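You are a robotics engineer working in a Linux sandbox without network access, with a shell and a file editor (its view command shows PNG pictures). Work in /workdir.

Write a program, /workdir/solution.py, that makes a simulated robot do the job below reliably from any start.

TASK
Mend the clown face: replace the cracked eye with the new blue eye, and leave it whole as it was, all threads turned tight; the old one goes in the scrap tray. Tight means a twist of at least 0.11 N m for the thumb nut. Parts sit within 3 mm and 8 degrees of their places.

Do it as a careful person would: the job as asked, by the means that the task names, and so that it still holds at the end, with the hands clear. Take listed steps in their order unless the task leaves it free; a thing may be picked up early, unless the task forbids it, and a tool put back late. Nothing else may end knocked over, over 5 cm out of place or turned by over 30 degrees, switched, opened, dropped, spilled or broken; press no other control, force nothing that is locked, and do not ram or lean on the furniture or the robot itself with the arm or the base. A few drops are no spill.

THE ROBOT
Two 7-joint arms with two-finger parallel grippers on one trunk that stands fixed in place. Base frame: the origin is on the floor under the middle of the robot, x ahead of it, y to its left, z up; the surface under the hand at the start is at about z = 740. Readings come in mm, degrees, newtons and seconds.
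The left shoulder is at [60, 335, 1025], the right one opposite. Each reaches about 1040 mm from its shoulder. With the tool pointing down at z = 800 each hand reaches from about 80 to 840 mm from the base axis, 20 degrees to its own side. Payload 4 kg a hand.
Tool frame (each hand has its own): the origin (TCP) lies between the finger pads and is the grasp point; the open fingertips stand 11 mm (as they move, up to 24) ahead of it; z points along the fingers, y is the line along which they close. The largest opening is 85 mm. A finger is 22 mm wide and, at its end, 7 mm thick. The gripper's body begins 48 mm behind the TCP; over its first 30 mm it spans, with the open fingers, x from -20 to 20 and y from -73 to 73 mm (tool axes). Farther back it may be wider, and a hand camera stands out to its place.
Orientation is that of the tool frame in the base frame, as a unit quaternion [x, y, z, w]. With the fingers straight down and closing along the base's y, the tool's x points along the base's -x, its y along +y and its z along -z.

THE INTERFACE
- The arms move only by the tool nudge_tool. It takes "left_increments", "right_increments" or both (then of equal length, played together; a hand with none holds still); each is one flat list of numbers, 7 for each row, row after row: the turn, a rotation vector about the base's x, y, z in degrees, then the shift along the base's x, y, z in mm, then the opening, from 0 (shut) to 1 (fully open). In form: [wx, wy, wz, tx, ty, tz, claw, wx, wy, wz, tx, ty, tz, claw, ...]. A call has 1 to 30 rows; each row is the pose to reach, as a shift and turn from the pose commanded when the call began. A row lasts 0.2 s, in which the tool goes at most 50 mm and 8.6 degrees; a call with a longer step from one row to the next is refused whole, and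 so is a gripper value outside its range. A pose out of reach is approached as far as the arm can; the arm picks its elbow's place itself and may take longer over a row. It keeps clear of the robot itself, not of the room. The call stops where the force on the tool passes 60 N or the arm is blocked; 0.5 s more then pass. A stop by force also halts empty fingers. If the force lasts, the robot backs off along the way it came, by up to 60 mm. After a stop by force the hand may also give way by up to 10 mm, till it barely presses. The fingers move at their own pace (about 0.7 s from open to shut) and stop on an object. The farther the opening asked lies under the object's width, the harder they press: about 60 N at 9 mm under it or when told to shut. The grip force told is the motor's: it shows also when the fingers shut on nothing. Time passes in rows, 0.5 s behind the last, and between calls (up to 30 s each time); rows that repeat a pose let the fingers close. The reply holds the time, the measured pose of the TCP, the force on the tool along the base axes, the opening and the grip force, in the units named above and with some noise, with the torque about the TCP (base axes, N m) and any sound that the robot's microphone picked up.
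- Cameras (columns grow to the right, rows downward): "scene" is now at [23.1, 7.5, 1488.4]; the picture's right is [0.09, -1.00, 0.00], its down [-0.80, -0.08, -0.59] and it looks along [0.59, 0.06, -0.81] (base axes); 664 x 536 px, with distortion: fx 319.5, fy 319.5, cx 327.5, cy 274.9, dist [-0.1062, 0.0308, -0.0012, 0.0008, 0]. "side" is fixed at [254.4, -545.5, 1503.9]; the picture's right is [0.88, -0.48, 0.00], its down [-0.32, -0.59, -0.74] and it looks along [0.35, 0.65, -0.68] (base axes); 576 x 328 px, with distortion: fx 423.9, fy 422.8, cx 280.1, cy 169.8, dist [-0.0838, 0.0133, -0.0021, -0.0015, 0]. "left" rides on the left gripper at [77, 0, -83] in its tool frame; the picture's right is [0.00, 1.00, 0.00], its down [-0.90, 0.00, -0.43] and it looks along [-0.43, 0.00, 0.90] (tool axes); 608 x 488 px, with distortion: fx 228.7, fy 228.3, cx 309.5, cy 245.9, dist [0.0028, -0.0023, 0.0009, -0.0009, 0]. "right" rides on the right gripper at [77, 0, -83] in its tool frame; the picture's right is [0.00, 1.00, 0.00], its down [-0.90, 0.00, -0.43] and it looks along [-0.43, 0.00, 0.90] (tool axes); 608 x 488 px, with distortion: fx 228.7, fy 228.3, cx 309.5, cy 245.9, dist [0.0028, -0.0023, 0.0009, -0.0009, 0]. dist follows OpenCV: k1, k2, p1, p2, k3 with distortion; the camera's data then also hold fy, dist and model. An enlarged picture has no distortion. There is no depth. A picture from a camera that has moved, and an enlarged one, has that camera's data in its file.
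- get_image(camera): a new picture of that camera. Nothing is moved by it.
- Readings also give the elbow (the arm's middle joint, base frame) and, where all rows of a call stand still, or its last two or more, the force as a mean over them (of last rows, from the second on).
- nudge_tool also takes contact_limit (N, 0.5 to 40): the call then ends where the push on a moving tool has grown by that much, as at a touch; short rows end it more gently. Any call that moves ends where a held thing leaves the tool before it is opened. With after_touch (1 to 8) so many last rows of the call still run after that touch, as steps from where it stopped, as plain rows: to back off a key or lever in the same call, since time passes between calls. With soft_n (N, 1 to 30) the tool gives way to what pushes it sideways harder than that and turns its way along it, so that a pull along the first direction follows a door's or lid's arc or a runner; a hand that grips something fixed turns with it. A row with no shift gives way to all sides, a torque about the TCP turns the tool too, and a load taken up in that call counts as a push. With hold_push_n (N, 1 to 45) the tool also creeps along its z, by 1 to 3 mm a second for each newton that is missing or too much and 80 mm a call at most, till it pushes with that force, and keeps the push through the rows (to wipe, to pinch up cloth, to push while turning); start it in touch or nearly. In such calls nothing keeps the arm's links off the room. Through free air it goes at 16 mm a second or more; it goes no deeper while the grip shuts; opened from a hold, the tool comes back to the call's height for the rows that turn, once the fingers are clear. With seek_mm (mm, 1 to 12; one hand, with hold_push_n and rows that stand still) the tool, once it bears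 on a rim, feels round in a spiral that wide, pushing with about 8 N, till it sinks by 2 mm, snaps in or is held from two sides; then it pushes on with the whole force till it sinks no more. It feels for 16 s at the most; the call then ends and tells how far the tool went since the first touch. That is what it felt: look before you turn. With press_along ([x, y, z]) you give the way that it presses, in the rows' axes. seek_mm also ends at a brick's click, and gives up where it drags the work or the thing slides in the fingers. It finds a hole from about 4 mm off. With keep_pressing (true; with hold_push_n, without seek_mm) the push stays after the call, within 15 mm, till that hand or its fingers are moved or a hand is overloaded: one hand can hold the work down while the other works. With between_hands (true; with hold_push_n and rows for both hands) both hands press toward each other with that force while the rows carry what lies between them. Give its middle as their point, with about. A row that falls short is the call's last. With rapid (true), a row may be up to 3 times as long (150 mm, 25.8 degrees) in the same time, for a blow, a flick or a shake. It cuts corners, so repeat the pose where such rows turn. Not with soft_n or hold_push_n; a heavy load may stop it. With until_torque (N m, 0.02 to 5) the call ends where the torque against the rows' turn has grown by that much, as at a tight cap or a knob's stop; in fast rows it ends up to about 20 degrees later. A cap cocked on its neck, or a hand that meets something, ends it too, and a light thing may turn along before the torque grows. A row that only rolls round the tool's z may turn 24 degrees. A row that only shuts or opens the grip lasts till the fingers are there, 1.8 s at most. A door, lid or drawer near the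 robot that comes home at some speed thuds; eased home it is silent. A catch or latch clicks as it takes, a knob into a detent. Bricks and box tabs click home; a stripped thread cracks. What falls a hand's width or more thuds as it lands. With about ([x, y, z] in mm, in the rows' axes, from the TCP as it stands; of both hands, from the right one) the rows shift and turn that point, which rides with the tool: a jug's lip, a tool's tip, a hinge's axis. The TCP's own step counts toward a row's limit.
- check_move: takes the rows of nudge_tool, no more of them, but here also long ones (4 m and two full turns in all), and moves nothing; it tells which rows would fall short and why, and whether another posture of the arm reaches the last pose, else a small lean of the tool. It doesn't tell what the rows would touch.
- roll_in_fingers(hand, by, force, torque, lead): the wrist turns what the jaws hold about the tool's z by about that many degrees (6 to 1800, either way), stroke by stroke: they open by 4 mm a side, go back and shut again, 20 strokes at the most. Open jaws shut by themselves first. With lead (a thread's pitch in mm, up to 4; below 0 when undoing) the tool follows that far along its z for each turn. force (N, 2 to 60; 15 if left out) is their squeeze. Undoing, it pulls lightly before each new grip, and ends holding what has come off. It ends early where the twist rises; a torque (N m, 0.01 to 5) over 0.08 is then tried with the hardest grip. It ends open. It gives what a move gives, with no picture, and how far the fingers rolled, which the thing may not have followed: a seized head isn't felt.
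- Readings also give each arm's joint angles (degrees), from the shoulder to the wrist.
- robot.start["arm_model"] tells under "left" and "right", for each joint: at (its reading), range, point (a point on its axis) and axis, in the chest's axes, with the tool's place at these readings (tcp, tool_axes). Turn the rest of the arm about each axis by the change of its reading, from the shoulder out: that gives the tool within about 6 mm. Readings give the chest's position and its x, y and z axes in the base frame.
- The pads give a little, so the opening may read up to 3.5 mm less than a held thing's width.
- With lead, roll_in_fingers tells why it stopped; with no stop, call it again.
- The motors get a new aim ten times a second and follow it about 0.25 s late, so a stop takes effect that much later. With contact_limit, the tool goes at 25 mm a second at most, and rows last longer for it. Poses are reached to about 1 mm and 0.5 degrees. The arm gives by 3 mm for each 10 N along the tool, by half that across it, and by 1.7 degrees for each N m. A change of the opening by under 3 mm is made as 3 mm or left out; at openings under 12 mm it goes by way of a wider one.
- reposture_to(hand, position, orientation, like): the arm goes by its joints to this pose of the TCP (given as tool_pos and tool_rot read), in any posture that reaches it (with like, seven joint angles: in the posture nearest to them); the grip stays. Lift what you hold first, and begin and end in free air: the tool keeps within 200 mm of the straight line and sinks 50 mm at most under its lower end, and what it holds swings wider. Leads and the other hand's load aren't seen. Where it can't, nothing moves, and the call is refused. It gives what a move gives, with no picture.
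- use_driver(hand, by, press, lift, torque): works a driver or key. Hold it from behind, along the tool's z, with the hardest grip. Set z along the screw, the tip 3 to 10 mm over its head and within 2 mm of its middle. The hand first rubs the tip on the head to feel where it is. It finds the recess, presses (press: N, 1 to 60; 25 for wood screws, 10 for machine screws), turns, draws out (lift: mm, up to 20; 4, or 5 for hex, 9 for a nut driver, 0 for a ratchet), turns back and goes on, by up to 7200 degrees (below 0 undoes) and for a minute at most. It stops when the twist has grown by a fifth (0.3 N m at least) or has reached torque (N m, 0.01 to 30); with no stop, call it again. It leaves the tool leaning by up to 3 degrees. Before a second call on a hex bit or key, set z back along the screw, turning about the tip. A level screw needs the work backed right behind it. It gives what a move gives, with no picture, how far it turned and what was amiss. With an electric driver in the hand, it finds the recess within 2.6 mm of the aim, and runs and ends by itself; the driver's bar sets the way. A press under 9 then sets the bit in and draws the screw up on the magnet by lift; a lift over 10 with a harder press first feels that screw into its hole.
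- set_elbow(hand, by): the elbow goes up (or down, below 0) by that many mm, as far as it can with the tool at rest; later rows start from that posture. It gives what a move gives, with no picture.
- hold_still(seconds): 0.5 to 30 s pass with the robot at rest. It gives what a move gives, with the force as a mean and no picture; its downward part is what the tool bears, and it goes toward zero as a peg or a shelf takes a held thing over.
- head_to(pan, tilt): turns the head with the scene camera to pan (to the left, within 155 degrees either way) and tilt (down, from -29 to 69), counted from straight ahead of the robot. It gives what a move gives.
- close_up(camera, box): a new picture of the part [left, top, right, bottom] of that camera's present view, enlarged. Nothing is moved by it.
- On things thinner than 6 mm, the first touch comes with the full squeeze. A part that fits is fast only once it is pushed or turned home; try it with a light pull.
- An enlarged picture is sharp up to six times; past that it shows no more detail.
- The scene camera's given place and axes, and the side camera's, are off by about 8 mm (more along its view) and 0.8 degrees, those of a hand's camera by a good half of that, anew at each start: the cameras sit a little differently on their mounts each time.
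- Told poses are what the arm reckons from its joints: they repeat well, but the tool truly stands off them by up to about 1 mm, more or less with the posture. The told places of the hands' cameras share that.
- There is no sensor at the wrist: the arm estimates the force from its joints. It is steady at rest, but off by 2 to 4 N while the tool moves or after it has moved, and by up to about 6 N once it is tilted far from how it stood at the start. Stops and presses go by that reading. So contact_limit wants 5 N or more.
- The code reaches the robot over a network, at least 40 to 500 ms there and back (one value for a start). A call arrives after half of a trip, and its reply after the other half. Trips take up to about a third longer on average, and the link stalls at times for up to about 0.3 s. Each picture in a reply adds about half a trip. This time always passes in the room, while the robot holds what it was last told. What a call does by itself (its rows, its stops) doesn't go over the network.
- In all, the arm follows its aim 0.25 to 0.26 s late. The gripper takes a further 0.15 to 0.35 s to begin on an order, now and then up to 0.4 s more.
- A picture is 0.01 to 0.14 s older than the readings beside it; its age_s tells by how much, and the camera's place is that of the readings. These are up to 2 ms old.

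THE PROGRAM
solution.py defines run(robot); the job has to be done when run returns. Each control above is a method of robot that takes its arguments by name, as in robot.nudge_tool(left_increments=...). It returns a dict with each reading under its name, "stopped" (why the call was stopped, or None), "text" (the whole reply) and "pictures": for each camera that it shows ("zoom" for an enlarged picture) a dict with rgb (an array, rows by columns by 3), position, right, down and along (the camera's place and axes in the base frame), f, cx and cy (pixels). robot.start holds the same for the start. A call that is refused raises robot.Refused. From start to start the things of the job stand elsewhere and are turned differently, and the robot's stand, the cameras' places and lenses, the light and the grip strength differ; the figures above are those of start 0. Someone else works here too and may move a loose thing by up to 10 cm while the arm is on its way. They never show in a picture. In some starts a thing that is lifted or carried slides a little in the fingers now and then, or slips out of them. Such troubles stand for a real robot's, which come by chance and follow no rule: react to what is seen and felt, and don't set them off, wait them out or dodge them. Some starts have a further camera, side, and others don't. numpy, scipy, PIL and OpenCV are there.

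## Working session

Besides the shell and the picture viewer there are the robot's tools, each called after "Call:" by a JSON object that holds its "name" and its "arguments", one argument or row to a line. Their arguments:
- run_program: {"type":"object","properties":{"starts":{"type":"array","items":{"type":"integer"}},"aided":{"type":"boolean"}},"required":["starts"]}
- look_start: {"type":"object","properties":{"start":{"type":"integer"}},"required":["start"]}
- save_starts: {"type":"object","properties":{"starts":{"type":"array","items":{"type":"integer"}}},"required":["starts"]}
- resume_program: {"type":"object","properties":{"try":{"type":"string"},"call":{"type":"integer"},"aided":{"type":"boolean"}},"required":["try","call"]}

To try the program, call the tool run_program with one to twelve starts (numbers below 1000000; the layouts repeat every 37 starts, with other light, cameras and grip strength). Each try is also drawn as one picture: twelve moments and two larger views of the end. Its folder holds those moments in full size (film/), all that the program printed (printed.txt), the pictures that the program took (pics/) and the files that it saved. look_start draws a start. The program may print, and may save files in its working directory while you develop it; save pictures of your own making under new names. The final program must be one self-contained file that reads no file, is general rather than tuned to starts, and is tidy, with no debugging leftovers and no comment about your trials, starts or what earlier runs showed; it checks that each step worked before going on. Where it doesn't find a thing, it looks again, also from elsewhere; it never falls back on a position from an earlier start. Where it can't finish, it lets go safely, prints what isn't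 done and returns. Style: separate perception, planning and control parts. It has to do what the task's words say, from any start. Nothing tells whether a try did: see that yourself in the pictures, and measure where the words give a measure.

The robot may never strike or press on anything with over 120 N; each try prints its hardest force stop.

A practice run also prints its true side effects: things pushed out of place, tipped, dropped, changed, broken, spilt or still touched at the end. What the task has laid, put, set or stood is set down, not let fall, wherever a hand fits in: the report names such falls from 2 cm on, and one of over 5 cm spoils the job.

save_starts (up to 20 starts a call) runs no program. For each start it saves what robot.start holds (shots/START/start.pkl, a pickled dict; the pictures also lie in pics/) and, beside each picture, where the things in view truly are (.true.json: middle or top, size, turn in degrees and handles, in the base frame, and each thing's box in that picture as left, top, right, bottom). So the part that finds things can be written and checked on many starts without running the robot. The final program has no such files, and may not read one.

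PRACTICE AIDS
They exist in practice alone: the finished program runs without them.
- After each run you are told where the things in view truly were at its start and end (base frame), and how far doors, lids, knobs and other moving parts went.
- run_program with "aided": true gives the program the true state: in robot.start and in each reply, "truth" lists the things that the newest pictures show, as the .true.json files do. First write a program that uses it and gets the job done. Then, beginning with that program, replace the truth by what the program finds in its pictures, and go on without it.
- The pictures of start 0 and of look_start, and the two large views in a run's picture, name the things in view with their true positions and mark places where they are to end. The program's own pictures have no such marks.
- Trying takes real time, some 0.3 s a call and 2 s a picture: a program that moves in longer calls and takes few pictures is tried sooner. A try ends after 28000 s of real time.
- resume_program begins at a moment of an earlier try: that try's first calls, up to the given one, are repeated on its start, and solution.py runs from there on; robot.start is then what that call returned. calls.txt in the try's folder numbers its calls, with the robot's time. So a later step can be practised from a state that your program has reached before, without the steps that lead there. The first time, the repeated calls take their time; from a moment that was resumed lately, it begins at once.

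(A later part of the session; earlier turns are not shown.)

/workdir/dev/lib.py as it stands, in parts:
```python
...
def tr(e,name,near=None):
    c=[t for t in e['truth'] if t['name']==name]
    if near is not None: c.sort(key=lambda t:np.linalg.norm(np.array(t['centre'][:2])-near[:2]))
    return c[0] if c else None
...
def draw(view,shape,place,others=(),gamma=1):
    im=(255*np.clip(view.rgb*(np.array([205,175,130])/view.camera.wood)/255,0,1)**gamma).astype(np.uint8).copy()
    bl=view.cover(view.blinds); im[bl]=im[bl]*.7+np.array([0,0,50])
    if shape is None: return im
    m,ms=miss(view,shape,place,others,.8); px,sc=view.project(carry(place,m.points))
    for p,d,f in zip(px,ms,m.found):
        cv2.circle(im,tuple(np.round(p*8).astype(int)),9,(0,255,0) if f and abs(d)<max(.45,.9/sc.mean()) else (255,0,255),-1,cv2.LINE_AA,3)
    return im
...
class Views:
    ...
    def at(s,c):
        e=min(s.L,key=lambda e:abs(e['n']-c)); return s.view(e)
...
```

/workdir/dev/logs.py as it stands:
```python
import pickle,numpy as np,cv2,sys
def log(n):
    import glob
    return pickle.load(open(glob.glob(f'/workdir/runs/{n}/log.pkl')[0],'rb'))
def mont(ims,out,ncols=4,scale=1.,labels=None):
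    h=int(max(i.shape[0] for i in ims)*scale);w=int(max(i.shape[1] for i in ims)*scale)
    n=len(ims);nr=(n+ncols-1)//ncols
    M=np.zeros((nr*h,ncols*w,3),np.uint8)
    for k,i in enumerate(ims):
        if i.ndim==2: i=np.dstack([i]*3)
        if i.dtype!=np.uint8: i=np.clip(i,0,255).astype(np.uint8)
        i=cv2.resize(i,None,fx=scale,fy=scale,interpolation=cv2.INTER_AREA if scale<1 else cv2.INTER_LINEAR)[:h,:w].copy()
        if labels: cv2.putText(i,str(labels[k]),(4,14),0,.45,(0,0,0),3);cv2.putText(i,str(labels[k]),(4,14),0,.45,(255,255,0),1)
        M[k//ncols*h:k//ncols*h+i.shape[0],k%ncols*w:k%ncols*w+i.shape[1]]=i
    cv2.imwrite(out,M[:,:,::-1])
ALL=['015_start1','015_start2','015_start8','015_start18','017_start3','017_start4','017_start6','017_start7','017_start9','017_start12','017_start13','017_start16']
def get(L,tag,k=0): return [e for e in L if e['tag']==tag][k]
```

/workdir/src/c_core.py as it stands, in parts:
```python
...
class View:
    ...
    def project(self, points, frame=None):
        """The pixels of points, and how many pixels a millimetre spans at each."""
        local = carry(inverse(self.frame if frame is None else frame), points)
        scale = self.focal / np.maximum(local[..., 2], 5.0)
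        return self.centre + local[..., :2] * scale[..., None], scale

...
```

```bash
cd /workdir && cat src/g_job.py; cat build.sh; ls dev runs; cat dev/hook.py dev/mkres.py
```

```text
# ======================================================================================
# Control: the steps of the job
# ======================================================================================

REST_PLACES = {'left': (380, 400, 1080), 'right': (380, -400, 1080)}
TRIES = 12


def find_head(robot, arms):
    """Finds the clown's face with the head camera and makes sure of it with the nearer hand."""
    for pan, tilt in ((0, 50), (0, 38), (30, 50), (-30, 50), (0, 62)):
        robot.head_to(pan=pan, tilt=tilt)
        scene = Sight(robot)
        view = scene.snap(scene.centre - (0, 0.03 * scene.size[1]), 0.5)
        scene.camera.wood = wood_colour(view.rgb)
        for nose in noses(view)[:2]:
            arm = arms['left' if nose.place[1] > 0 else 'right']
            with suppress(Setback):
                return approach_face(robot, arm, nose.place)
            arm.glide(tool_pose(REST_PLACES[arm.side]))
    raise Setback('the clown face is nowhere to be seen')


def approach_face(robot, arm, nose):
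    """Looks at a supposed nose from two high places; gives a hand with a first idea of the bench."""
    stands = [tool_pose(nose + (-100, 0, 170)), tool_pose(nose + (-60, 70 * arm.span.sign, 170))]
    if not all(np.isfinite(arm.span.effort(stand)) for stand in stands):
        raise Setback('the face is out of reach')
    arm.glide(stands[0], WIDE_OPEN, rest=2)
    sight = Sight(robot, arm)
    wide_views, close_views = [sight.wide()], [sight.zoom(nose, 75)]
    sight.camera.mount = mount_by_fingers(wide_views[0]).mount
    arm.glide(stands[1], rest=2)
    wide_views.append(sight.wide())
    close_views.append(sight.zoom(nose, 75))
    fits = [recognise_face(point, close_views)
            for point in middles(PLATE, close_views, nose[2] - PLATE.middle[2])
            if np.linalg.norm(point - nose) < 60]
    if not fits or best_of(fits).score < 0.5:
        raise Setback('that is not the face')
    bench = Bench(best_of(fits).place)
    bench.chart(wide_views)
    hand = Hand(arm, sight, bench)
    calibrate(hand, wide_views, close_views)
    return hand, wide_views


def calibrate(hand, wide_views, views):
    """Views the face from many sides, which tells both its place and the camera's on the hand."""
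    sight, head = hand.sight, hand.bench.head
    nose = carry(head, PLATE.middle)
    for distance, yaw, lean in ((120, 0, 0), (60, 0, 18), (60, -30, 5), (55, 0, 0), (55, 35, 0),
                                (55, 75, 0), (110, 75, 0)):
        hand.go_and_face(nose, distance, yaw, lean)
        views.append(sight.zoom(nose - 8 * UP, 45))
        if distance > 100:
            wide_views.append(sight.wide())
    finger_view = sight.zoom(carry(hand.arm.tool, (0, 0, -3)), 50)
    for reach in (5.0, 1.5):
        head, score, sight.camera.mount = mount_by_face(head, views, finger_view, reach)
    if score < 0.7:
        raise Setback('the views of the face do not agree')
    hand.bench = Bench(head)
    hand.bench.chart(wide_views)


class ThumbScrew:
    """Turns the thumb nut on its stud in short strokes that keep the fingers clear of the eyes."""

    SWING = 38.0
    OFF_CENTRE = 5.0
    OPEN, LIGHT, FIRM = 24.0, 12.0, 8.0
    RISE_PER_STROKE = 0.19
    TWIST, LAST_TWIST = 0.16, 0.25

    def __init__(self, hand, seat):
        self.hand, self.arm, self.seat = hand, hand.arm, seat
        self.height = 0.0

    def tool(self, angle, push=0.0):
        place = self.seat[:3, 3] + UP * (max(self.height + 25.2, 26.3) - push)
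        return tool_pose(place, bearing(self.seat[:, 0]) + angle) @ pose((self.OFF_CENTRE, 0, 0))

    def straddle(self, way):
        """Brings the open fingers down round the nut, to where a stroke begins."""
        tool = self.tool(-way * self.SWING)
        self.hand.travel(backed(tool, HOVER), self.OPEN)
        self.measure()
        if self.arm.feel_toward(tool, 8, 8.0) > 2.5:
            raise Setback('the fingers do not get down round the thumb nut')

    def measure(self):
        """Looks how high the nut stands over its seat."""
        bench, guess = self.hand.bench, shifted(self.seat, UP * self.height)
        view = self.hand.view_of(NUT, guess)
        found = fit(NUT.shape, guess, [view], (0.15, 0.15, 4, 0, 0, 0), others=bench.solids(NUT))
        if found.score < 0.5:
            self.hand.forget(NUT)
            raise Setback('the thumb nut is not on its stud')
        self.height = found.place[2, 3] - self.seat[2, 3]
        bench.places[NUT] = shifted(self.seat, UP * self.height)

    def strokes(self, way, grip):
        """Three strokes, anticlockwise for way 1, and a look at what they did."""
        angles, rows = way * np.linspace(-self.SWING, self.SWING, 5), []
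        push = 0.2 if way < 0 else -0.05
        self.arm.move(self.tool(angles[0]), self.OPEN)
        for _ in range(3):
            rows += [(self.tool(angle, push * index), grip) for index, angle in enumerate(angles)]
            self.height = np.clip(self.height + way * self.RISE_PER_STROKE, 0, THREAD_LENGTH + 1)
            rows += [(self.tool(angle), self.OPEN) for angle in angles[::-1]]
        self.arm.play(rows)
        self.measure()

    def undo(self):
        """Turns the nut until it has risen off its thread, and a little more."""
        self.straddle(1)
        spare = 0
        for _ in range(20):
            self.strokes(1, self.FIRM if self.height < 1 else self.LIGHT)
            spare += self.height > THREAD_LENGTH - 0.9
            if spare == 3:
                return
        raise Setback('the thumb nut does not come loose')

    def run_down(self):
        """Turns the nut down until it is all but seated."""
        self.straddle(-1)
        start = self.height
        for batch in range(18):
            if self.height < 0.6:
                return
            if batch == 5 and self.height > start - 1.2:
                break
            self.strokes(-1, self.LIGHT)
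        raise Setback('the thumb nut does not take its thread')

    def firm_stroke(self, twist, swing):
        """A slow stroke with a firm grip that ends at a twist; tells whether it met that at once."""
        arm = self.arm
        arm.move(self.tool(self.SWING), self.OPEN)
        arm.set_grip(self.FIRM)
        start = arm.tool
        rows = [(self.tool(self.SWING - angle), self.FIRM) for angle in np.arange(4, swing + 1, 4)]
        at_once = arm.play(rows, until_torque=twist) and difference(arm.tool, start)[1] < 20
        arm.set_grip(self.OPEN)
        return at_once

    def tighten(self):
        """Turns on until three strokes in a row meet the twist at once, then nips the nut up.

        One such stop alone proves little, since the torque reading wavers.
        """
        stops = 0
        for _ in range(24):
            stops = stops + 1 if self.firm_stroke(self.TWIST, 2 * self.SWING) else 0
            if stops == 3:
                self.firm_stroke(self.LAST_TWIST, 20)
                self.measure()
                if self.height < 1.2:
                    return
                break
        raise Setback('the thumb nut does not get tight')


class Repair:
    """The steps of the job, each of which is tried again after a setback."""

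    def __init__(self, hand, wide_views):
        self.hand, self.bench, self.wide_views = hand, hand.bench, wide_views
        self.seats = {PLATE: self.bench.head}

    def steps(self):
        return [('finding the scrap tray and the new eye', self.find_supplies),
                ('taking off the face plate', lambda: self.bring(PLATE, Parking())),
                ('telling the cracked eye from the good one', self.look_inside),
                ('taking off the thumb nut', self.remove_nut),
                ('taking off the eye clamp', lambda: self.bring(CLAMP, Parking())),
                ('putting the cracked eye into the scrap tray', self.scrap_old_eye),
                ('putting in the new eye', self.fit_eyes),
                ('putting the eye clamp back', lambda: self.bring(CLAMP, Seat(self.seats[CLAMP]))),
                ('turning the thumb nut tight', self.fit_nut),
                ('snapping the face plate on', self.fit_plate),
                ('making sure that the cracked eye is in the tray', self.check_scrap)]

    def attempt(self, step):
        for tries_left in reversed(range(TRIES)):
            try:
                return step()
            except Setback as setback:
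                self.hand.recover()
                if not tries_left or isinstance(setback, Lost):
                    raise

    def locate(self, part):
        """Finds a part whose place is not known, and rights it if it is found in another guise.

        One that fell may well be back in its seat.
        """
        hand = self.hand
        if part not in self.bench.places and part in self.seats:
            middle = carry(self.seats[part], part.centre)
            if np.linalg.norm((hand.last_seen[part.name] - middle)[:2]) < 40:
                with suppress(Setback):
                    hand.go_and_face(middle, 75)
                    self.bench.places[part] = self.seats[part]
                    hand.confirm(part)
        for _ in range(4):
            if part in self.bench.places:
                return
            found = hand.search(part)
            if found is not part:
                hand.fish_out(found)
        raise Setback(f'the {part.name} does not come to lie right')

    def look_at_tray(self):
        """Makes sure of the scrap tray's place, and searches for it if it has gone."""
        if TRAY in self.bench.places:
            self.hand.go_and_face(carry(self.bench.places[TRAY], TRAY.centre), 72)
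            with suppress(Setback):
                self.hand.confirm(TRAY)
        self.locate(TRAY)

    def bring(self, part, destination):
        """Takes a part to a destination unless it is there, with a change of grip if need be.

        What has fallen into the scrap tray is taken up and set down properly, if it can be.
        """
        hand = self.hand
        for _ in range(6):
            self.locate(part)
            arrived = destination.has(self.bench, part)
            if arrived and not (part is OLD_EYE and part in hand.fallen):
                return
            grasp, stop = hand.choose_grasp(part, destination)
            if stop is None and arrived:
                return
            if stop is None:
                hand.fish_out(part)
                continue
            hand.take(part, grasp)
            if isinstance(stop, Scrap):
                self.look_at_tray()
            hand.put(stop)
        raise Setback(f'the {part.name} does not stay in its place')

    def find_supplies(self):
        for part in (TRAY, NEW_EYE):
            self.locate(part)
        self.bench.chart(self.wide_views)

    def look_inside(self):
        """Notes where each part sits in the open head, and which of the eyes is the cracked one."""
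        hand, bench, views = self.hand, self.bench, []
        middle = carry(bench.head, (-3, 0, 15))
        for yaw in (60, 0):
            hand.go_and_face(middle, 75, yaw)
            views.append(hand.sight.zoom(middle, 48))
        sockets = sorted((bench.head @ socket for socket in SOCKETS.values()),
                         key=lambda place: sum(blueness(view, place) for view in views))
        seats = {OLD_EYE: sockets[0], GOOD_EYE: sockets[1],
                 NUT: bench.head @ NUT_SEAT, CLAMP: bench.head @ CLAMP_SEAT}
        bench.places.update(seats)
        for part, seat in seats.items():
            found = refine(part, seat, views, bench.solids(part), 2.0)
            if found.score < 0.5:
                raise Setback(f'the {part.name} is not to be seen in the head')
            bench.places[part] = self.seats[part] = found.place
        self.seats[NEW_EYE] = self.seats[OLD_EYE]
        self.screw = ThumbScrew(hand, self.seats[NUT])
        self.seats[NUT] = shifted(self.seats[NUT], UP * LOOSE_NUT_HEIGHT)

    def remove_nut(self):
        self.locate(NUT)
        if np.linalg.norm((self.bench.places[NUT] - self.seats[NUT])[:2, 3]) < 2:
            self.screw.undo()
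        self.bring(NUT, Parking())

    def scrap_old_eye(self):
        self.locate(TRAY)
        self.bring(OLD_EYE, Scrap())

    def fit_eyes(self):
        self.bring(NEW_EYE, Seat(self.seats[NEW_EYE]))
        with suppress(Setback):
            self.hand.confirm(GOOD_EYE)
        self.bring(GOOD_EYE, Seat(self.seats[GOOD_EYE]))

    def fit_nut(self):
        """Sets the nut on its stud and turns it tight; one that does not catch is set on anew."""
        screw = self.screw
        if NUT not in self.bench.places or screw.height > THREAD_LENGTH - 1:
            self.bring(NUT, Parking())
            self.bring(NUT, Seat(self.seats[NUT]))
            screw.height = LOOSE_NUT_HEIGHT
        screw.run_down()
        screw.tighten()

    def fit_plate(self):
        """Sets the face plate on and presses its nose with the shut fingertips until it snaps."""
        hand, arm, seat = self.hand, self.hand.arm, self.seats[PLATE]
        self.bring(PLATE, Seat(shifted(seat, UP * 1.4)))
        top = carry(seat, PLATE.middle + UP * 11)
        touch = plan_viewpoint(Relief(self.bench), hand.span, hand_points(0), top, tip_reach(0) + 15)
        hand.travel(touch, SHUT)
        arm.feel_toward(shifted(touch, -20 * UP), 6, 2.5)
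        for _ in range(14):
            arm.move(shifted(arm.aim, -3 * UP), rest=1)
            snapped = 'snap' in arm.reply['text']
            if snapped or arm.reading('ft_force')[2] > 48:
                break
        arm.glide(backed(touch, 35))
        if not snapped:
            self.bring(PLATE, Parking())
            raise Setback('the face plate does not snap on')
        self.bench.places[PLATE] = seat

    def check_scrap(self):
        self.look_at_tray()
        with suppress(Setback):
            self.hand.confirm(OLD_EYE)
        self.scrap_old_eye()


def run(robot):
    arms = {side: Arm(robot, side) for side in REST_PLACES}
    try:
        for side, arm in arms.items():
            arm.glide(tool_pose(REST_PLACES[side]))
        repair = Repair(*find_head(robot, arms))
    except Setback as setback:
        print(f'Nothing is done: {setback}.')
        return
    steps = repair.steps()
    try:
        while steps:
            repair.attempt(steps[0][1])
            steps.pop(0)
        print('The clown face is mended, and the cracked eye is in the scrap tray.')
    except Setback as setback:
        print(f'Gave up: {setback}. Not done: {"; ".join(name for name, _ in steps)}.')
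    with suppress(Setback):
        repair.hand.travel(tool_pose(REST_PLACES[repair.hand.arm.side]))
#!/bin/sh
cd /workdir; cat src/[a-z]_*.py > solution.py; for f in "$@"; do cat dev/$f.py >> solution.py; done; python3 -c "exec(open('solution.py').read())" && wc -l solution.py
dev:
base.py
cal.pkl
collect.py
ed.py
exam.py
hook.py
inject.py
lib.py
logs.py
mkres.py
res.py
scen1.py
scen2.py
seed.py
sm.py
tune.py
vis.py
x.py
x1.py

runs:
002_start0
003_start0
004_start0
005_start0
006_start0
007_start0
008_start0
009_start0
010_start0
011_start0
012_start0
013_start0
014_start0
015_start1
015_start18
015_start2
015_start8
016_start0
017_start12
017_start13
017_start16
017_start3
017_start4
017_start6
017_start7
017_start9
018_start0
018_start11
018_start14
018_start15
018_start5
018_start9
019_start0
019_start18
019_start8
020_start18
021_start0
021_start18
021_start8
022_start1
022_start10
022_start12
022_start13
022_start14
022_start15
022_start2
022_start3
022_start4
022_start6
022_start7
022_start8
023_start0
023_start1
023_start11
023_start16
023_start2
023_start3
023_start4
023_start5
023_start6
023_start7
023_start8
023_start9
024_start5
025_start0
025_start1
025_start10
025_start11
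025_start12
025_start15
025_start17
025_start3
025_start5
025_start6
025_start8
025_start9
026_start0
027_start0
028_start9
029_start6
030_start7


# ---------------------------------------------------------------- dev only
import pickle, traceback, functools, time as _time
np.set_printoptions(precision=2, suppress=True, linewidth=200)
_OUT = open('out.txt', 'w', buffering=1); _LOG = []; _S = dict(t=0, truth=[], depth=0, n=0, hand=None)
_NAMES = {'new eye': 'blue eye', 'good eye': 'blue eye'}
def say(*a): print('[%4.0f c%d]' % (_S['t'], _S['n']) + ' ' * _S['depth'], *a, file=_OUT)
def _short(a):
    if isinstance(a, Part): return a.name
    if isinstance(a, np.ndarray) and a.shape == (4, 4): return 'P%s%s' % (a[:3, 3].round(1), np.round(Span.angles(_S['span'], a)) if a[2, 2] < 0 and 'span' in _S else ' h%.1f t%.1f' % (bearing(a[:, 0]), tilt_of(a)))
    if isinstance(a, Fit): return 'Fit(%.2f %s)' % (a.score, _short(a.place))
    if isinstance(a, Hold): return 'Hold(%.2f pinch%s swing%.1f)' % (a.score, carry(a.place, a.part.pinch), np.degrees(np.arctan2(a.place[0, 2], -a.place[2, 2])))
    if isinstance(a, Plan): return 'Plan(%.2f %s)' % (a.cost, _short(a.goal @ a.grasp))
    if isinstance(a, float): return '%.2f' % a
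    if isinstance(a, (bool, int, str, np.ndarray, type(None))): return str(a)
    if isinstance(a, (Seat, Parking, Scrap)): return type(a).__name__
    if isinstance(a, (tuple, list)) and len(a) < 5: return '(' + ' '.join(filter(None, map(_short, a))) + ')'
    return ''
def _truth(part, place):
    c = carry(place, part.centre)
    ts = sorted((t for t in _S['truth'] if t['name'] == _NAMES.get(part.name, part.name) and 'centre' in t), key=lambda t: np.linalg.norm(t['centre'] - c))
    return 'err%s yaw%s tilt%s' % ((c - ts[0]['centre']).round(1), ts[0].get('yaw'), ts[0].get('tilt')) if ts else ''
def _wrap(owner, name, enter=True):
    f = owner[name] if isinstance(owner, dict) else getattr(owner, name)
    @functools.wraps(f)
    def g(*a, **k):
        args = ' '.join(filter(None, map(_short, a))) if enter else ' '.join(x.name for x in a if isinstance(x, Part))
        if enter: say(name, args)
        _S['depth'] += 1
        try: r = f(*a, **k)
        except Setback as e:
            if not hasattr(e, 'told'): e.told = 1; say('!! SETBACK', e)
            raise
        finally: _S['depth'] -= 1
        extra = ''
        if isinstance(r, Fit) and isinstance(a[0], Part): extra = _truth(a[0], r.place)
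        if isinstance(r, Hold): extra = _truth(r.part, _LOG[-1]['tool'] @ r.place) + (' same' if r is a[0] else '')
        if name == 'measure': extra = 'h=%.2f ' % a[0].height + _truth(NUT, shifted(a[0].seat, UP * a[0].height))
        if name.startswith('mount'): extra = str(r.mount[:3, 3]) + str(turn_vector(r.mount))
        if r is not None or extra or not enter: say('=', name, '' if enter else args, _short(r), extra)
        return r
    if isinstance(owner, dict): owner[name] = g
    else: setattr(owner, name, g)
for _n in ('refine', 'take_hold', 'check_hold', 'recognise_face', 'mount_by_fingers', 'mount_by_face', 'blueness'): _wrap(globals(), _n, False)
_refine = refine
def _quiet_recognise(f):
    def g(*a, **k):
        globals()['refine'] = _refine.__wrapped__
        try: return f(*a, **k)
        finally: globals()['refine'] = _refine
    return g
recognise = _quiet_recognise(recognise); _wrap(globals(), 'recognise', False)
for _n in ('search', 'examine', 'take', 'put', 'recover', 'fish_out', 'shed'): _wrap(Hand, _n)
for _n in ('first_in_reach', 'lower'): _wrap(Hand, _n, False)
for _n in ('undo', 'run_down', 'tighten'): _wrap(ThumbScrew, _n)
_wrap(ThumbScrew, 'measure', False); _wrap(Arm, 'feel_toward', False)
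for _n in ('bring', 'look_inside', 'fit_plate', 'check_scrap', 'look_at_tray', 'fit_nut'): _wrap(Repair, _n)
_wrap(globals(), 'approach_face')
_snap = Sight.snap
def _snap2(self, *a):
    v = _snap(self, *a)
    _LOG.append(dict(t=_S['t'], n=_S['n'], jpg=cv2.imencode('.jpg', v.rgb.astype(np.uint8), [cv2.IMWRITE_JPEG_QUALITY, 97, cv2.IMWRITE_JPEG_SAMPLING_FACTOR, cv2.IMWRITE_JPEG_SAMPLING_FACTOR_444])[1], pic={k: x for k, x in _S['pic'].items() if k != 'rgb'}, tool=v.tool, o=v.opening, mount=v.camera.mount, wood=v.camera.wood, truth=_S['truth'],
                     places={p.name: q for p, q in _S['hand'].bench.places.items()} if _S['hand'] else {}, head=_S['hand'].bench.head if _S['hand'] else None, hold=(_S['hand'].hold.part.name, *_S['hand'].hold[1:]) if _S['hand'] and _S['hand'].hold else None))
    return v
Sight.snap = _snap2
_hi = Hand.__init__
def _hi2(self, *a): _hi(self, *a); _S['hand'] = self; _S['span'] = self.span
Hand.__init__ = _hi2
class _Spy:
    def __init__(s, r): s._r = r; s.start = r.start; s.Refused = r.Refused
    def __getattr__(s, n):
        def call(**k):
            try: r = getattr(s._r, n)(**k)
            except s.Refused as e: say('!! REFUSED', n, e); raise
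            _S['n'] += 1; _S['t'] = r.get('time', _S['t'])
            if 'zoom' in r.get('pictures', {}): _S['truth'] = r.get('truth') or []; _S['pic'] = r['pictures']['zoom']
            side = 'left' if 'left_increments' in k else 'right'
            notes = [l for l in r['text'].split('\n') if l.startswith(('stopped', 'heard')) or 'reach' in l and 'every row' not in l or 'short' in l or 'first touch' in l]
            if notes or 'until_torque' in k or n == 'nudge_tool' and abs(r[side + '_ft_force'][2]) > 14:
                say('  >', n, ' | '.join(l.split(';')[0][:150] for l in notes).replace('the force on the tool changed by as much as was asked', 'touch'), *((r[side + '_tool_pos'], 'F', r[side + '_ft_force'], 'Tz', r[side + '_ft_torque'][2], 'o', r[side + '_opening'], 'g', r[side + '_grip_force'], 'yaw %.1f' % (bearing(Rotation.from_quat(r[side + '_tool_rot']).as_matrix()[:, 1]) - 90)) if n == 'nudge_tool' else ()))
            return r
        return call
_run = run
def run(robot):
    try: _run(_Spy(robot))
    except Exception: say(traceback.format_exc()); print(traceback.format_exc()[-600:])
    finally: say('end'); pickle.dump(_LOG, open('views.pkl', 'wb'))
# mkres.py 025_0 CALL STEP [forget names...] -> dev/res.py (state of that moment; runs the steps from STEP on)
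import sys,base64,zlib
exec(open('/workdir/dev/lib.py').read())
def state(n,call):
    V=Views(n.replace('_','_start')); L=V.L
    e=[x for x in L if x['n']>=call][0]; v=V.view(e)
    side='left' if e['head'][1,3]>0 else 'right'
    txt=open(f'/workdir/runs/{V.n}/out.txt').read()
    import re
    cal=int(re.findall(r'c(\d+)\] +bring face plate',txt)[0]); first=int(re.findall(r'c(\d+)\] +approach_face',txt)[-1])
    early=[x for x in L if x['tool'] is not None and first<x['n']<=cal]
    end=int(re.findall(r'c(\d+)\] += mount_by_face',txt)[-1])
    wide=[V.view(dict(x,mount=e['mount'])) for x in early if x['n']<=end and x['pic']['f']<260]
    b=Bench(e['head']); b.places={PARTS[k]:p for k,p in [x for x in L if x['n']>cal][0]['places'].items()}; b.chart(wide)
    seats=[x for x in L if 'good eye' in x['places']]
    return dict(side=side,head=e['head'],mount=e['mount'],wood=e['wood'],places=e['places'],free=b.free,clutter=b.clutter.astype(np.float16),seats=seats[0]['places'] if seats else {}),v,wide
if __name__=='__main__':
    ALL={}
    for a in sys.argv[1:]:
        n,c,st=a.split(','); S,v,wide=state(n,int(c)); S['steps']=[int(x) for x in st.split(':')]
        t=[float(l.split()[1]) for l in open(f'/workdir/runs/{n.replace("_","_start")}/calls.txt') if l.split()[0]==c][0]; print(a,t,S['side'],list(S['places']))
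        ALL[t]={k:(x.tolist() if isinstance(x,np.ndarray) and x.size<20 else {a:b.tolist() for a,b in x.items()} if isinstance(x,dict) else x.tobytes() if isinstance(x,np.ndarray) else x) for k,x in S.items()}
    blob=base64.b64encode(zlib.compress(pickle.dumps(ALL,2),9)).decode()
    open('/workdir/dev/res.py','w').write(f'''
import base64, zlib
_ALLST = pickle.loads(zlib.decompress(base64.b64decode({blob!r})))
def _restore(robot):
    global _ST; _ST = _ALLST[min(_ALLST, key=lambda t: abs(t - robot.start['time']))]
    P = {{p.name: p for p in (PLATE, NUT, CLAMP, TRAY, OLD_EYE, NEW_EYE, GOOD_EYE)}}
    arm = Arm(robot, _ST['side']); sight = Sight(robot, arm)
    sight.camera.mount, sight.camera.wood = np.array(_ST['mount']), np.array(_ST['wood'])
    b = Bench(np.array(_ST['head'])); b.places = {{P[k]: np.array(p) for k, p in _ST['places'].items()}}
    b.free = np.frombuffer(_ST['free'], bool).reshape(b.free.shape); b.clutter = np.frombuffer(_ST['clutter'], np.float16).reshape(b.free.shape).astype(np.float32)
    hand = Hand(arm, sight, b); r = Repair(hand, [])
    for p in P.values(): hand.last_seen[p.name] = arm.tool[:3, 3]
    if _ST['seats']:
        r.seats.update({{p: np.array(_ST['seats'][p.name]) for p in (NUT, CLAMP, OLD_EYE, GOOD_EYE)}}); r.seats[NEW_EYE] = r.seats[OLD_EYE]
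        r.screw = ThumbScrew(hand, r.seats[NUT]); r.seats[NUT] = shifted(r.seats[NUT], UP * LOOSE_NUT_HEIGHT)
    return r
def _run(robot):
    r = _restore(robot)
    if '_experiment' in globals(): return _experiment(r)
    try:
        for name, step in r.steps()[slice(*_ST['steps'])]: r.attempt(step); print('ok', name)
    except Setback as e: print('gave up', e)
''')
```

```bash
cd /workdir && cat /tmp/f.sh; . /tmp/f.sh; f 027_start0 0 2000 | head -50; cat dev/lib.py; cat /tmp/v.py; cat /tmp/c.py
```

```text
f(){ cut -c1-170 runs/$1/out.txt | grep -v "touch \[" | grep -v feel_toward | grep -v measure | awk -v a=$2 -v b=$3 '{t=substr($0,2,4)+0; if(t>=a&&t<=b)print}'; }
[   0 c1] fit_plate 
[   0 c1]  bring face plate Seat
[   0 c1]   search face plate
[ 644 c3]    examine face plate [591.62 209.53 782.08]
[ 654 c9]    = examine  False 
[ 654 c10]    examine face plate [621.43 -17.89 782.08]
[ 663 c16]    = examine  False 
[ 663 c17]    examine face plate [635.64 -30.16 782.08]
[ 670 c23]    = examine  False 
[ 674 c26]    examine face plate [ 555.02 -202.66  748.78]
[ 681 c32]     = recognise face plate Fit(1.00 P[ 555.3 -186.8  780.6][-85.  32. -11.]) err[ 0.1  0.4 -1.6] yaw-175.0 tilt146
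[ 681 c32]    = examine  True 
[ 681 c32]   = search  face plate 
[ 681 c32]   fish_out face plate
[ 681 c32]    take face plate P[-46.5   0.8  -2.5] h-112.3 t58.0 21.00
[ 716 c35]     = refine face plate Fit(0.00 P[ 555.3 -186.8  780.6][-85.  32. -11.]) err[ 0.1  0.4 -1.6] yaw-175.0 tilt146
[ 716 c35]     !! SETBACK the face plate is not where it should be
[ 716 c35] recover 
[ 719 c37] fit_plate 
[ 719 c37]  bring face plate Seat
[ 719 c37]   search face plate
[ 723 c40]    examine face plate [ 627.97 -106.76  782.08]
[ 730 c46]    = examine  False 
[ 730 c47]    examine face plate [623.5  -32.67 834.38]
[ 738 c53]    = examine  False 
[ 738 c54]    examine face plate [634.69 -28.27 782.08]
[ 745 c60]    = examine  False 
[ 749 c63]    examine face plate [ 559.84 -192.21  748.78]
[ 756 c69]     = recognise face plate Fit(1.00 P[ 554.9 -186.9  781. ][-266.  -32.   11.]) err[-0.2 -0.6 -0.6] yaw-175.0 tilt146
[ 756 c69]    = examine  True 
[ 756 c69]   = search  face plate 
[ 756 c69]   fish_out face plate
[ 756 c69]    take face plate P[46.5 -0.8 -2.5] h67.7 t58.0 21.00
[ 791 c72]     = refine face plate Fit(0.00 P[ 554.9 -186.9  781. ][-266.  -32.   11.]) err[-0.2 -0.6 -0.6] yaw-175.0 tilt146
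[ 791 c72]     !! SETBACK the face plate is not where it should be
[ 791 c72] recover 
[ 793 c74] fit_plate 
[ 793 c74]  bring face plate Seat
[ 793 c74]   search face plate
[ 797 c77]    examine face plate [ 628.36 -106.13  782.08]
[ 805 c83]    = examine  False 
[ 805 c84]    examine face plate [623.92 -33.17 834.38]
[ 812 c90]    = examine  False 
[ 812 c91]    examine face plate [636.48 -30.51 782.08]
[ 823 c97]    = examine  False 
[ 827 c100]    examine face plate [ 560.05 -192.07  748.78]
[ 834 c106]     = recognise face plate Fit(1.00 P[ 555.1 -186.7  781.2][-86.  32. -11.]) err[-0.2  0.2 -0.9] yaw-175.0 tilt146
[ 834 c106]    = examine  True 
[ 834 c106]   = search  face plate 
[ 834 c106]   fish_out face plate
import sys;sys.path.insert(0,'/workdir/dev')
from logs import *
import glob,os
for f in sorted(glob.glob('/workdir/src/[a-z]_*.py')): exec(compile(open(f).read(),f,'exec'))
np.set_printoptions(precision=2,suppress=True,linewidth=170)
def tr(e,name,near=None):
    c=[t for t in e['truth'] if t['name']==name]
    if near is not None: c.sort(key=lambda t:np.linalg.norm(np.array(t['centre'][:2])-near[:2]))
    return c[0] if c else None
def miss(view,shape,place,others=(),reach=1.):
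    m=find_edges(shape,place,view,view.frame,view.cover(view.blinds),[ConvexHull(s).equations for s in others],reach); px,sc=view.project(carry(place,m.points))
    return m,np.sum((m.edges-px)*m.normals,1)/sc
def draw(view,shape,place,others=(),gamma=1):
    im=(255*np.clip(view.rgb*(np.array([205,175,130])/view.camera.wood)/255,0,1)**gamma).astype(np.uint8).copy()
    bl=view.cover(view.blinds); im[bl]=im[bl]*.7+np.array([0,0,50])
    if shape is None: return im
    m,ms=miss(view,shape,place,others,.8); px,sc=view.project(carry(place,m.points))
    for p,d,f in zip(px,ms,m.found):
        cv2.circle(im,tuple(np.round(p*8).astype(int)),9,(0,255,0) if f and abs(d)<max(.45,.9/sc.mean()) else (255,0,255),-1,cv2.LINE_AA,3)
    return im
CAL=[f'018_start{s}' for s in (0,5,14,15,9,11)]
def camtool(e): return View(e['pic'],None).told@inverse(CAMERA_IN_TOOL)
class Run:
    def __init__(s,n):
        s.n=n; s.L=log(n); s.cam=Camera(); s.cam.mount,s.b,s.H,s.nose,s.cam.wood=pickle.load(open('/workdir/dev/cal.pkl','rb'))[n]
        s.head=upright(s.nose+[7.9,0,-42.3]); s.table=s.head[2,3]-52.3
    def v(s,tag,k=0):
        e=s.L[tag] if isinstance(tag,int) else get(s.L,tag,k)
        v=View(e['pic'],s.cam,e['p'] if s.b is None else camtool(e)[:3,3]-s.b,e['o']); v.e=e; return v
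PARTS={p.name:p for p in (PLATE,NUT,CLAMP,TRAY,OLD_EYE,NEW_EYE,GOOD_EYE)}
class Views:
    def __init__(s,n): s.n=n; s.L=pickle.load(open(f'/workdir/runs/{n}/views.pkl','rb'))
    def at(s,c):
        e=min(s.L,key=lambda e:abs(e['n']-c)); return s.view(e)
    def view(s,e):
        cam=Camera(); cam.mount,cam.wood=e['mount'],e['wood']
        if e['tool'] is not None and e['n']<30: cam.mount=s.L[-1]['mount']
        v=View(dict(e['pic'],rgb=cv2.imdecode(e['jpg'],1)),cam,None if e['tool'] is None else e['tool'][:3,3],e['o']); v.e=e
        if e['head'] is not None:
            v.bench=Bench(e['head']); v.bench.places={PARTS[k]:p for k,p in e['places'].items()}
        v.hold=Hold(PARTS[e['hold'][0]],*e['hold'][1:]) if e['hold'] else None
        return v
import sys
exec(open('/workdir/dev/lib.py').read())
# v.py run:call ...
ims=[]
for a in sys.argv[1:]:
    n,cs=a.split(':'); V=Views(n.replace('_','_start'))
    for c in cs.split(','):
        v=V.at(int(c)); im=draw(v,None,None); im=cv2.resize(im,(400,320),interpolation=cv2.INTER_AREA)
        cv2.putText(im,f'{n} c{v.e["n"]}',(4,16),0,.5,(255,255,0),1); ims.append(im)
while len(ims)%4: ims.append(ims[0]*0)
cv2.imwrite('/tmp/m.png',np.vstack([np.hstack(ims[i:i+4]) for i in range(0,len(ims),4)])[...,::-1])
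import sys; sys.argv=['x']; __name__='m'
exec(open('/workdir/dev/mkres.py').read())
import time
def mk(n,c):
    S,v,w=state(n,c); b=Bench(S['head']); b.places={PARTS[k]:p for k,p in S['places'].items()}; b.free,b.clutter=S['free'],S['clutter'].astype(np.float32)
    return b,Span({'chest position':[0,0,1025],'chest axes':np.eye(3)},S['side'])
def show(b,span,part):
    t=time.time(); r=Relief(b,part); s=plan_snatch(r,span,part)
    if s is None: print(part.name,'NONE',time.time()-t); return
    tool=b.places[part]@s[0]; p=plan_shedding(r,span,part,s[0],s[1])
    print(part.name,'t%.1f'%(time.time()-t),'pinch',carry(s[0],(0,0,16)),'breadth %.1f'%s[1],tool[:3,3],np.round(span.angles(tool)),'-> tilt %.0f'%tilt_of(p.goal),(p.goal@p.grasp)[:3,3],np.round(span.angles(p.goal@p.grasp)))
```

```bash
cd /workdir && . /tmp/f.sh; f 028_start9 0 2000 | head -70
```

```text
[   0 c1] bring eye clamp Parking
[   0 c1]  search eye clamp
[ 265 c3]   examine eye clamp [505.59 219.12 748.65]
[ 273 c9]    = recognise eye clamp Fit(0.21 P[532.2 279.4 740.6] h-170.7 t0.0) err[ 84.  223.6 -14.9] yaw-158.0 tilt90
[ 273 c9]   = examine  False 
[ 308 c13]   examine eye clamp [421.82  53.78 745.15]
[ 315 c19]    = recognise eye clamp Fit(0.07 P[398.6  34.1 740.6] h26.2 t0.0) err[-16.8 -11.2 -14.9] yaw-158.0 tilt90
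[ 315 c19]   = examine  False 
[ 315 c20]   examine eye clamp [446.32  41.83 745.15]
[ 353 c26]    = recognise eye clamp Fit(0.11 P[420.7  71.2 740.6] h-69.0 t0.0) err[ -4.1   2.  -14.9] yaw-158.0 tilt90
[ 353 c26]   = examine  False 
[ 353 c27]   examine eye clamp [517.91 220.85 745.15]
[ 392 c33]    = recognise eye clamp Fit(0.05 P[496.2 263.  740.6] h-9.0 t0.0) err[ 82.4 207.2 -14.9] yaw-158.0 tilt90
[ 392 c33]   = examine  False 
[ 427 c36]   examine eye clamp [527.58 217.07 748.65]
[ 436 c42]   = examine  False 
[ 445 c49]   examine eye clamp [555.85 259.55 748.65]
[ 454 c55]    = recognise eye clamp Fit(0.16 P[526.6 258.  740.6] h27.6 t0.0) err[111.  213.  -14.9] yaw-158.0 tilt90
[ 454 c55]   = examine  False 
[ 485 c57]     > nudge_tool right hand out of reach, approached as far as the arm can: row 1 (row 1: the arm would meet the other arm [444.9, 289.0, 924.7] F [1.1, 1.3, -
[ 486 c58]     > nudge_tool right hand out of reach, approached as far as the arm can: row 1 (row 1: the arm would meet the other arm [444.9, 289.1, 924.7] F [1.0, 1.3, -
[ 487 c59]     > nudge_tool right hand out of reach, approached as far as the arm can: row 1 (row 1: the arm would meet the other arm [444.9, 289.1, 924.7] F [1.1, 1.2, -
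[ 488 c60]     > nudge_tool right hand out of reach, approached as far as the arm can: row 1 (row 1: the arm would meet the other arm [444.9, 289.1, 924.7] F [1.0, 1.3, -
[ 488 c61]     > nudge_tool right hand out of reach, approached as far as the arm can: row 1 (row 1: the arm would meet the other arm [444.9, 289.0, 924.7] F [1.1, 1.4, -
[ 489 c62]     > nudge_tool right hand out of reach, approached as far as the arm can: row 1 (row 1: the arm would meet the other arm [444.9, 289.0, 924.7] F [1.1, 1.3, -
[ 490 c63]     > nudge_tool right hand out of reach, approached as far as the arm can: row 1 (row 1: the arm would meet the other arm [444.9, 289.0, 924.7] F [1.1, 1.2, -
[ 491 c64]     > nudge_tool right hand out of reach, approached as far as the arm can: row 1 (row 1: the arm would meet the other arm [444.9, 289.1, 924.7] F [1.0, 1.4, -
[ 492 c65]     > nudge_tool right hand out of reach, approached as far as the arm can: row 1 (row 1: the arm would meet the other arm [444.9, 289.1, 924.7] F [0.9, 1.4, -
[ 493 c66]     > nudge_tool right hand out of reach, approached as far as the arm can: row 1 (row 1: the arm would meet the other arm [444.9, 289.0, 924.7] F [1.1, 1.4, -
[ 494 c67]     > nudge_tool right hand out of reach, approached as far as the arm can: row 1 (row 1: the arm would meet the other arm [444.9, 289.0, 924.7] F [1.0, 1.4, -
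[ 494 c68]     > nudge_tool right hand out of reach, approached as far as the arm can: row 1 (row 1: the arm would meet the other arm [444.9, 289.0, 924.7] F [1.0, 1.3, -
[ 495 c69]     > nudge_tool right hand out of reach, approached as far as the arm can: row 1 (row 1: the arm would meet the other arm [444.9, 289.1, 924.7] F [1.0, 1.4, -
[ 496 c70]     > nudge_tool right hand out of reach, approached as far as the arm can: row 1 (row 1: the arm would meet the other arm [444.9, 289.1, 924.7] F [1.1, 1.3, -
[ 497 c71]     > nudge_tool right hand out of reach, approached as far as the arm can: row 1 (row 1: the arm would meet the other arm [444.9, 289.1, 924.7] F [1.0, 1.3, -
[ 498 c72]     > nudge_tool right hand out of reach, approached as far as the arm can: row 1 (row 1: the arm would meet the other arm [444.9, 289.0, 924.7] F [1.0, 1.3, -
[ 499 c73]     > nudge_tool right hand out of reach, approached as far as the arm can: row 1 (row 1: the arm would meet the other arm [444.9, 289.0, 924.7] F [1.1, 1.3, -
[ 500 c74]     > nudge_tool right hand out of reach, approached as far as the arm can: row 1 (row 1: the arm would meet the other arm [444.9, 289.1, 924.7] F [1.0, 1.4, -
[ 501 c75]     > nudge_tool right hand out of reach, approached as far as the arm can: row 1 (row 1: the arm would meet the other arm [444.9, 289.1, 924.7] F [0.9, 1.3, -
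[ 502 c76]     > nudge_tool right hand out of reach, approached as far as the arm can: row 1 (row 1: the arm would meet the other arm [444.9, 289.1, 924.7] F [1.0, 1.3, -
[ 502 c77]     > nudge_tool right hand out of reach, approached as far as the arm can: row 1 (row 1: the arm would meet the other arm [444.9, 289.0, 924.7] F [1.1, 1.4, -
[ 503 c78]     > nudge_tool right hand out of reach, approached as far as the arm can: row 1 (row 1: the arm would meet the other arm [444.9, 289.0, 924.7] F [1.1, 1.4, -
[ 504 c79]     > nudge_tool right hand out of reach, approached as far as the arm can: row 1 (row 1: the arm would meet the other arm [444.9, 289.0, 924.7] F [0.9, 1.5, -
[ 505 c80]     > nudge_tool right hand out of reach, approached as far as the arm can: row 1 (row 1: the arm would meet the other arm [444.9, 289.1, 924.7] F [1.0, 1.4, -
[ 506 c81]     > nudge_tool right hand out of reach, approached as far as the arm can: row 1 (row 1: the arm would meet the other arm [444.9, 289.1, 924.7] F [1.1, 1.4, -
[ 507 c82]     > nudge_tool right hand out of reach, approached as far as the arm can: row 1 (row 1: the arm would meet the other arm [444.9, 289.1, 924.7] F [1.0, 1.3, -
[ 508 c83]     > nudge_tool right hand out of reach, approached as far as the arm can: row 1 (row 1: the arm would meet the other arm [444.9, 289.0, 924.7] F [1.0, 1.5, -
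[ 509 c84]     > nudge_tool right hand out of reach, approached as far as the arm can: row 1 (row 1: the arm would meet the other arm [444.9, 289.1, 924.7] F [1.1, 1.5, -
[ 510 c85]     > nudge_tool right hand out of reach, approached as far as the arm can: row 1 (row 1: the arm would meet the other arm [444.9, 289.1, 924.7] F [1.1, 1.4, -
[ 510 c86]     > nudge_tool right hand out of reach, approached as far as the arm can: row 1 (row 1: the arm would meet the other arm [444.9, 289.1, 924.7] F [1.0, 1.4, -
[ 511 c87]     > nudge_tool right hand out of reach, approached as far as the arm can: row 1 (row 1: the arm would meet the other arm [444.9, 289.1, 924.7] F [1.0, 1.4, -
[ 512 c88]     > nudge_tool right hand out of reach, approached as far as the arm can: row 1 (row 1: the arm would meet the other arm [444.9, 289.0, 924.7] F [1.0, 1.3, -
[ 513 c89]     > nudge_tool right hand out of reach, approached as far as the arm can: row 1 (row 1: the arm would meet the other arm [444.9, 289.0, 924.7] F [1.1, 1.3, -
[ 514 c90]     > nudge_tool right hand out of reach, approached as far as the arm can: row 1 (row 1: the arm would meet the other arm [444.9, 289.1, 924.7] F [1.0, 1.5, -
[ 519 c93]   examine eye clamp [745.25 252.33 748.65]
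[ 525 c96]    !! SETBACK there is no room to look
[ 531 c100]   examine eye clamp [436.88  70.15 745.15]
[ 538 c106]   = examine  False 
[ 538 c107]   examine eye clamp [443.81  41.28 745.15]
[ 546 c113]    = recognise eye clamp Fit(0.12 P[420.4  71.  740.6] h-69.3 t0.0) err[ -4.4   1.7 -14.9] yaw-158.0 tilt90
[ 546 c113]   = examine  False 
[ 546 c114]   examine eye clamp [515.38 220.68 745.15]
[ 585 c120]    = recognise eye clamp Fit(0.06 P[502.4 275.2 740.6] h-60.9 t0.0) err[ 79.9 207.  -14.9] yaw-158.0 tilt90
[ 585 c120]   = examine  False 
[ 625 c128]   examine eye clamp [584.33 252.98 748.65]
[ 631 c131]    !! SETBACK there is no room to look
[ 631 c132]   examine eye clamp [505.5  223.12 748.65]
[ 638 c138]    = recognise eye clamp Fit(0.20 P[530.7 278.4 740.6] h-169.6 t0.0) err[ 82.6 222.3 -14.9] yaw-158.0 tilt90
[ 638 c138]   = examine  False 
[ 675 c142]   examine eye clamp [536.47 216.02 745.15]
[ 685 c148]    = recognise eye clamp Fit(0.05 P[511.6 275.3 740.6] h-60.8 t0.0) err[ 89.1 207.1 -14.9] yaw-158.0 tilt90
```

```bash
cd /workdir && python3 /tmp/v.py 028_9:3,6,9,16,19,23,26,33,36,55,103,106
```

```text
(no output)
```

View /tmp/m.png

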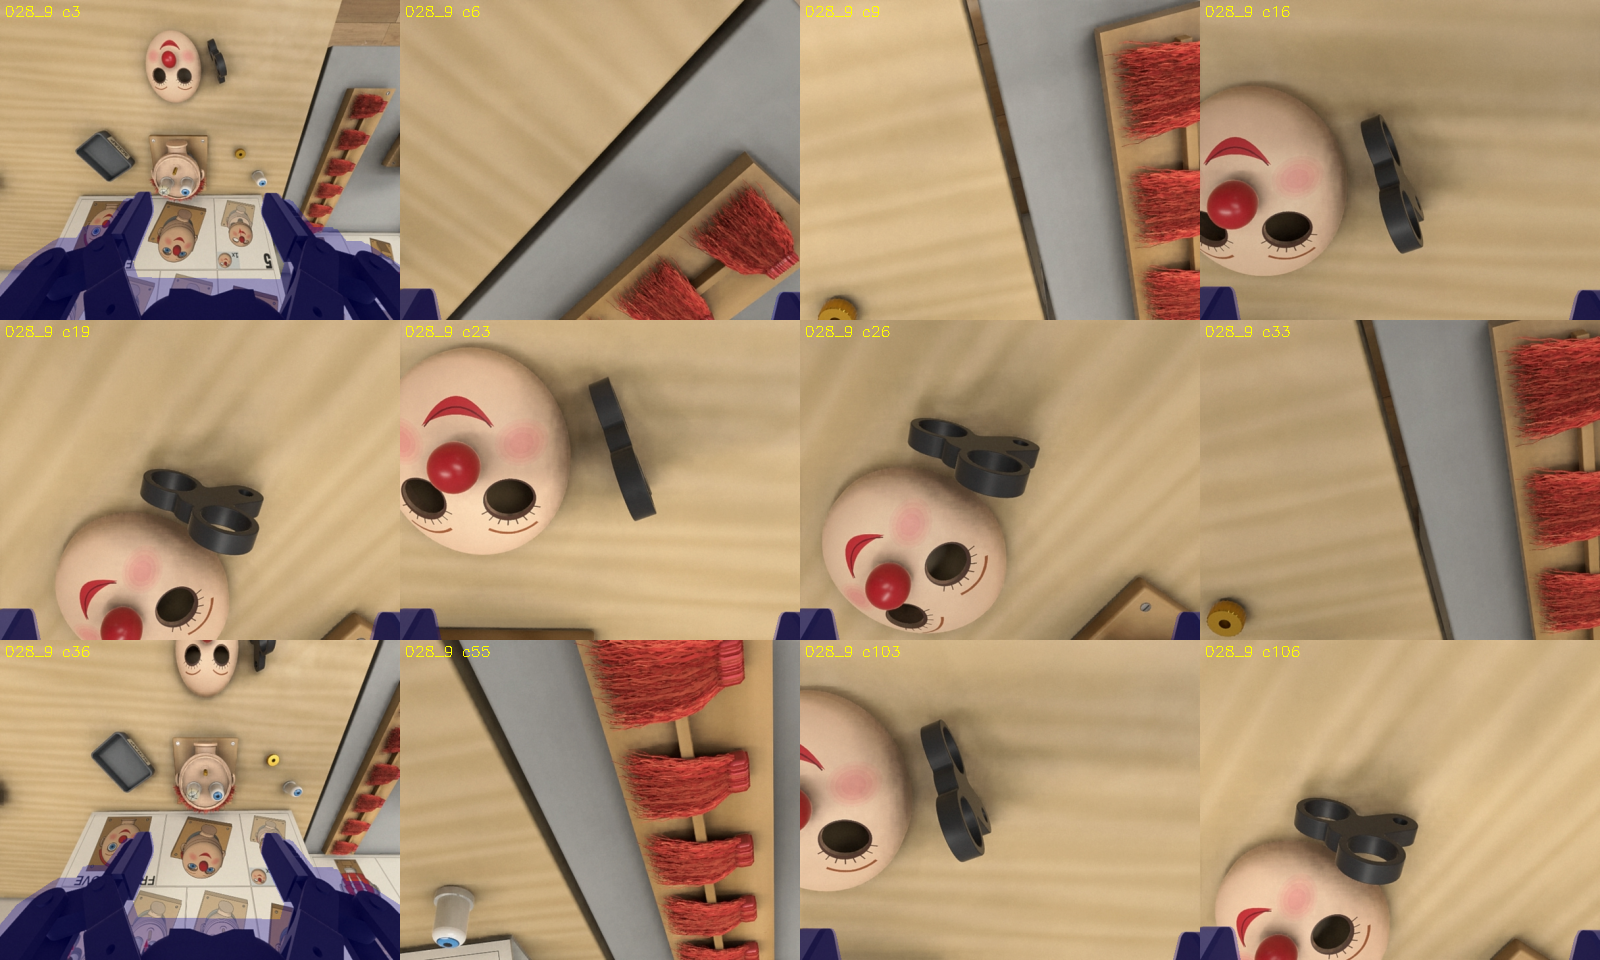

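```bash
cd /workdir && cat > /tmp/w.py <<'EOF'
import sys
exec(open('/workdir/dev/lib.py').read())
V=Views('028_start9'); ims=[]
for c in (16,19,23,26,103,106):
    v=V.at(c); im=draw(v,None,None,gamma=.6); t=tr(v.e,'eye clamp'); p=v.project(np.array(t['centre']))[0].astype(int)
    h=int(v.project(np.array(t['centre']))[1]*42)
    im=cv2.copyMakeBorder(im,300,300,300,300,0)[300+p[1]-h:300+p[1]+h,300+p[0]-h:300+p[0]+h]
    ims.append(cv2.resize(im,(500,500),interpolation=cv2.INTER_CUBIC)); print(t, v.origin)
cv2.imwrite('/tmp/m.png',np.vstack([np.hstack(ims[:3]),np.hstack(ims[3:])])[...,::-1])
EOF
python3 /tmp/w.py
```

```text
{'name': 'eye clamp', 'centre': [431.0, 53.0, 760.0], 'size': [64.0, 53.0, 9.0], 'yaw': -158.0, 'tilt': 90, 'foot_top_z': [718.0, 802.0]} [346.42  50.35 942.35]
{'name': 'eye clamp', 'centre': [431.0, 53.0, 760.0], 'size': [64.0, 53.0, 9.0], 'yaw': -158.0, 'tilt': 90, 'foot_top_z': [718.0, 802.0]} [375.27 113.53 942.38]
{'name': 'eye clamp', 'centre': [431.0, 53.0, 760.0], 'size': [64.0, 53.0, 9.0], 'yaw': -158.0, 'tilt': 90, 'foot_top_z': [718.0, 802.0]} [369.98  38.19 942.27]
{'name': 'eye clamp', 'centre': [431.0, 53.0, 760.0], 'size': [64.0, 53.0, 9.0], 'yaw': -158.0, 'tilt': 90, 'foot_top_z': [718.0, 802.0]} [399.74 101.53 942.48]
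{'name': 'eye clamp', 'centre': [431.0, 53.0, 760.0], 'size': [64.0, 53.0, 9.0], 'yaw': -158.0, 'tilt': 90, 'foot_top_z': [718.0, 802.0]} [360.77  66.09 941.96]
{'name': 'eye clamp', 'centre': [431.0, 53.0, 760.0], 'size': [64.0, 53.0, 9.0], 'yaw': -158.0, 'tilt': 90, 'foot_top_z': [718.0, 802.0]} [390.43 129.66 942.37]
```

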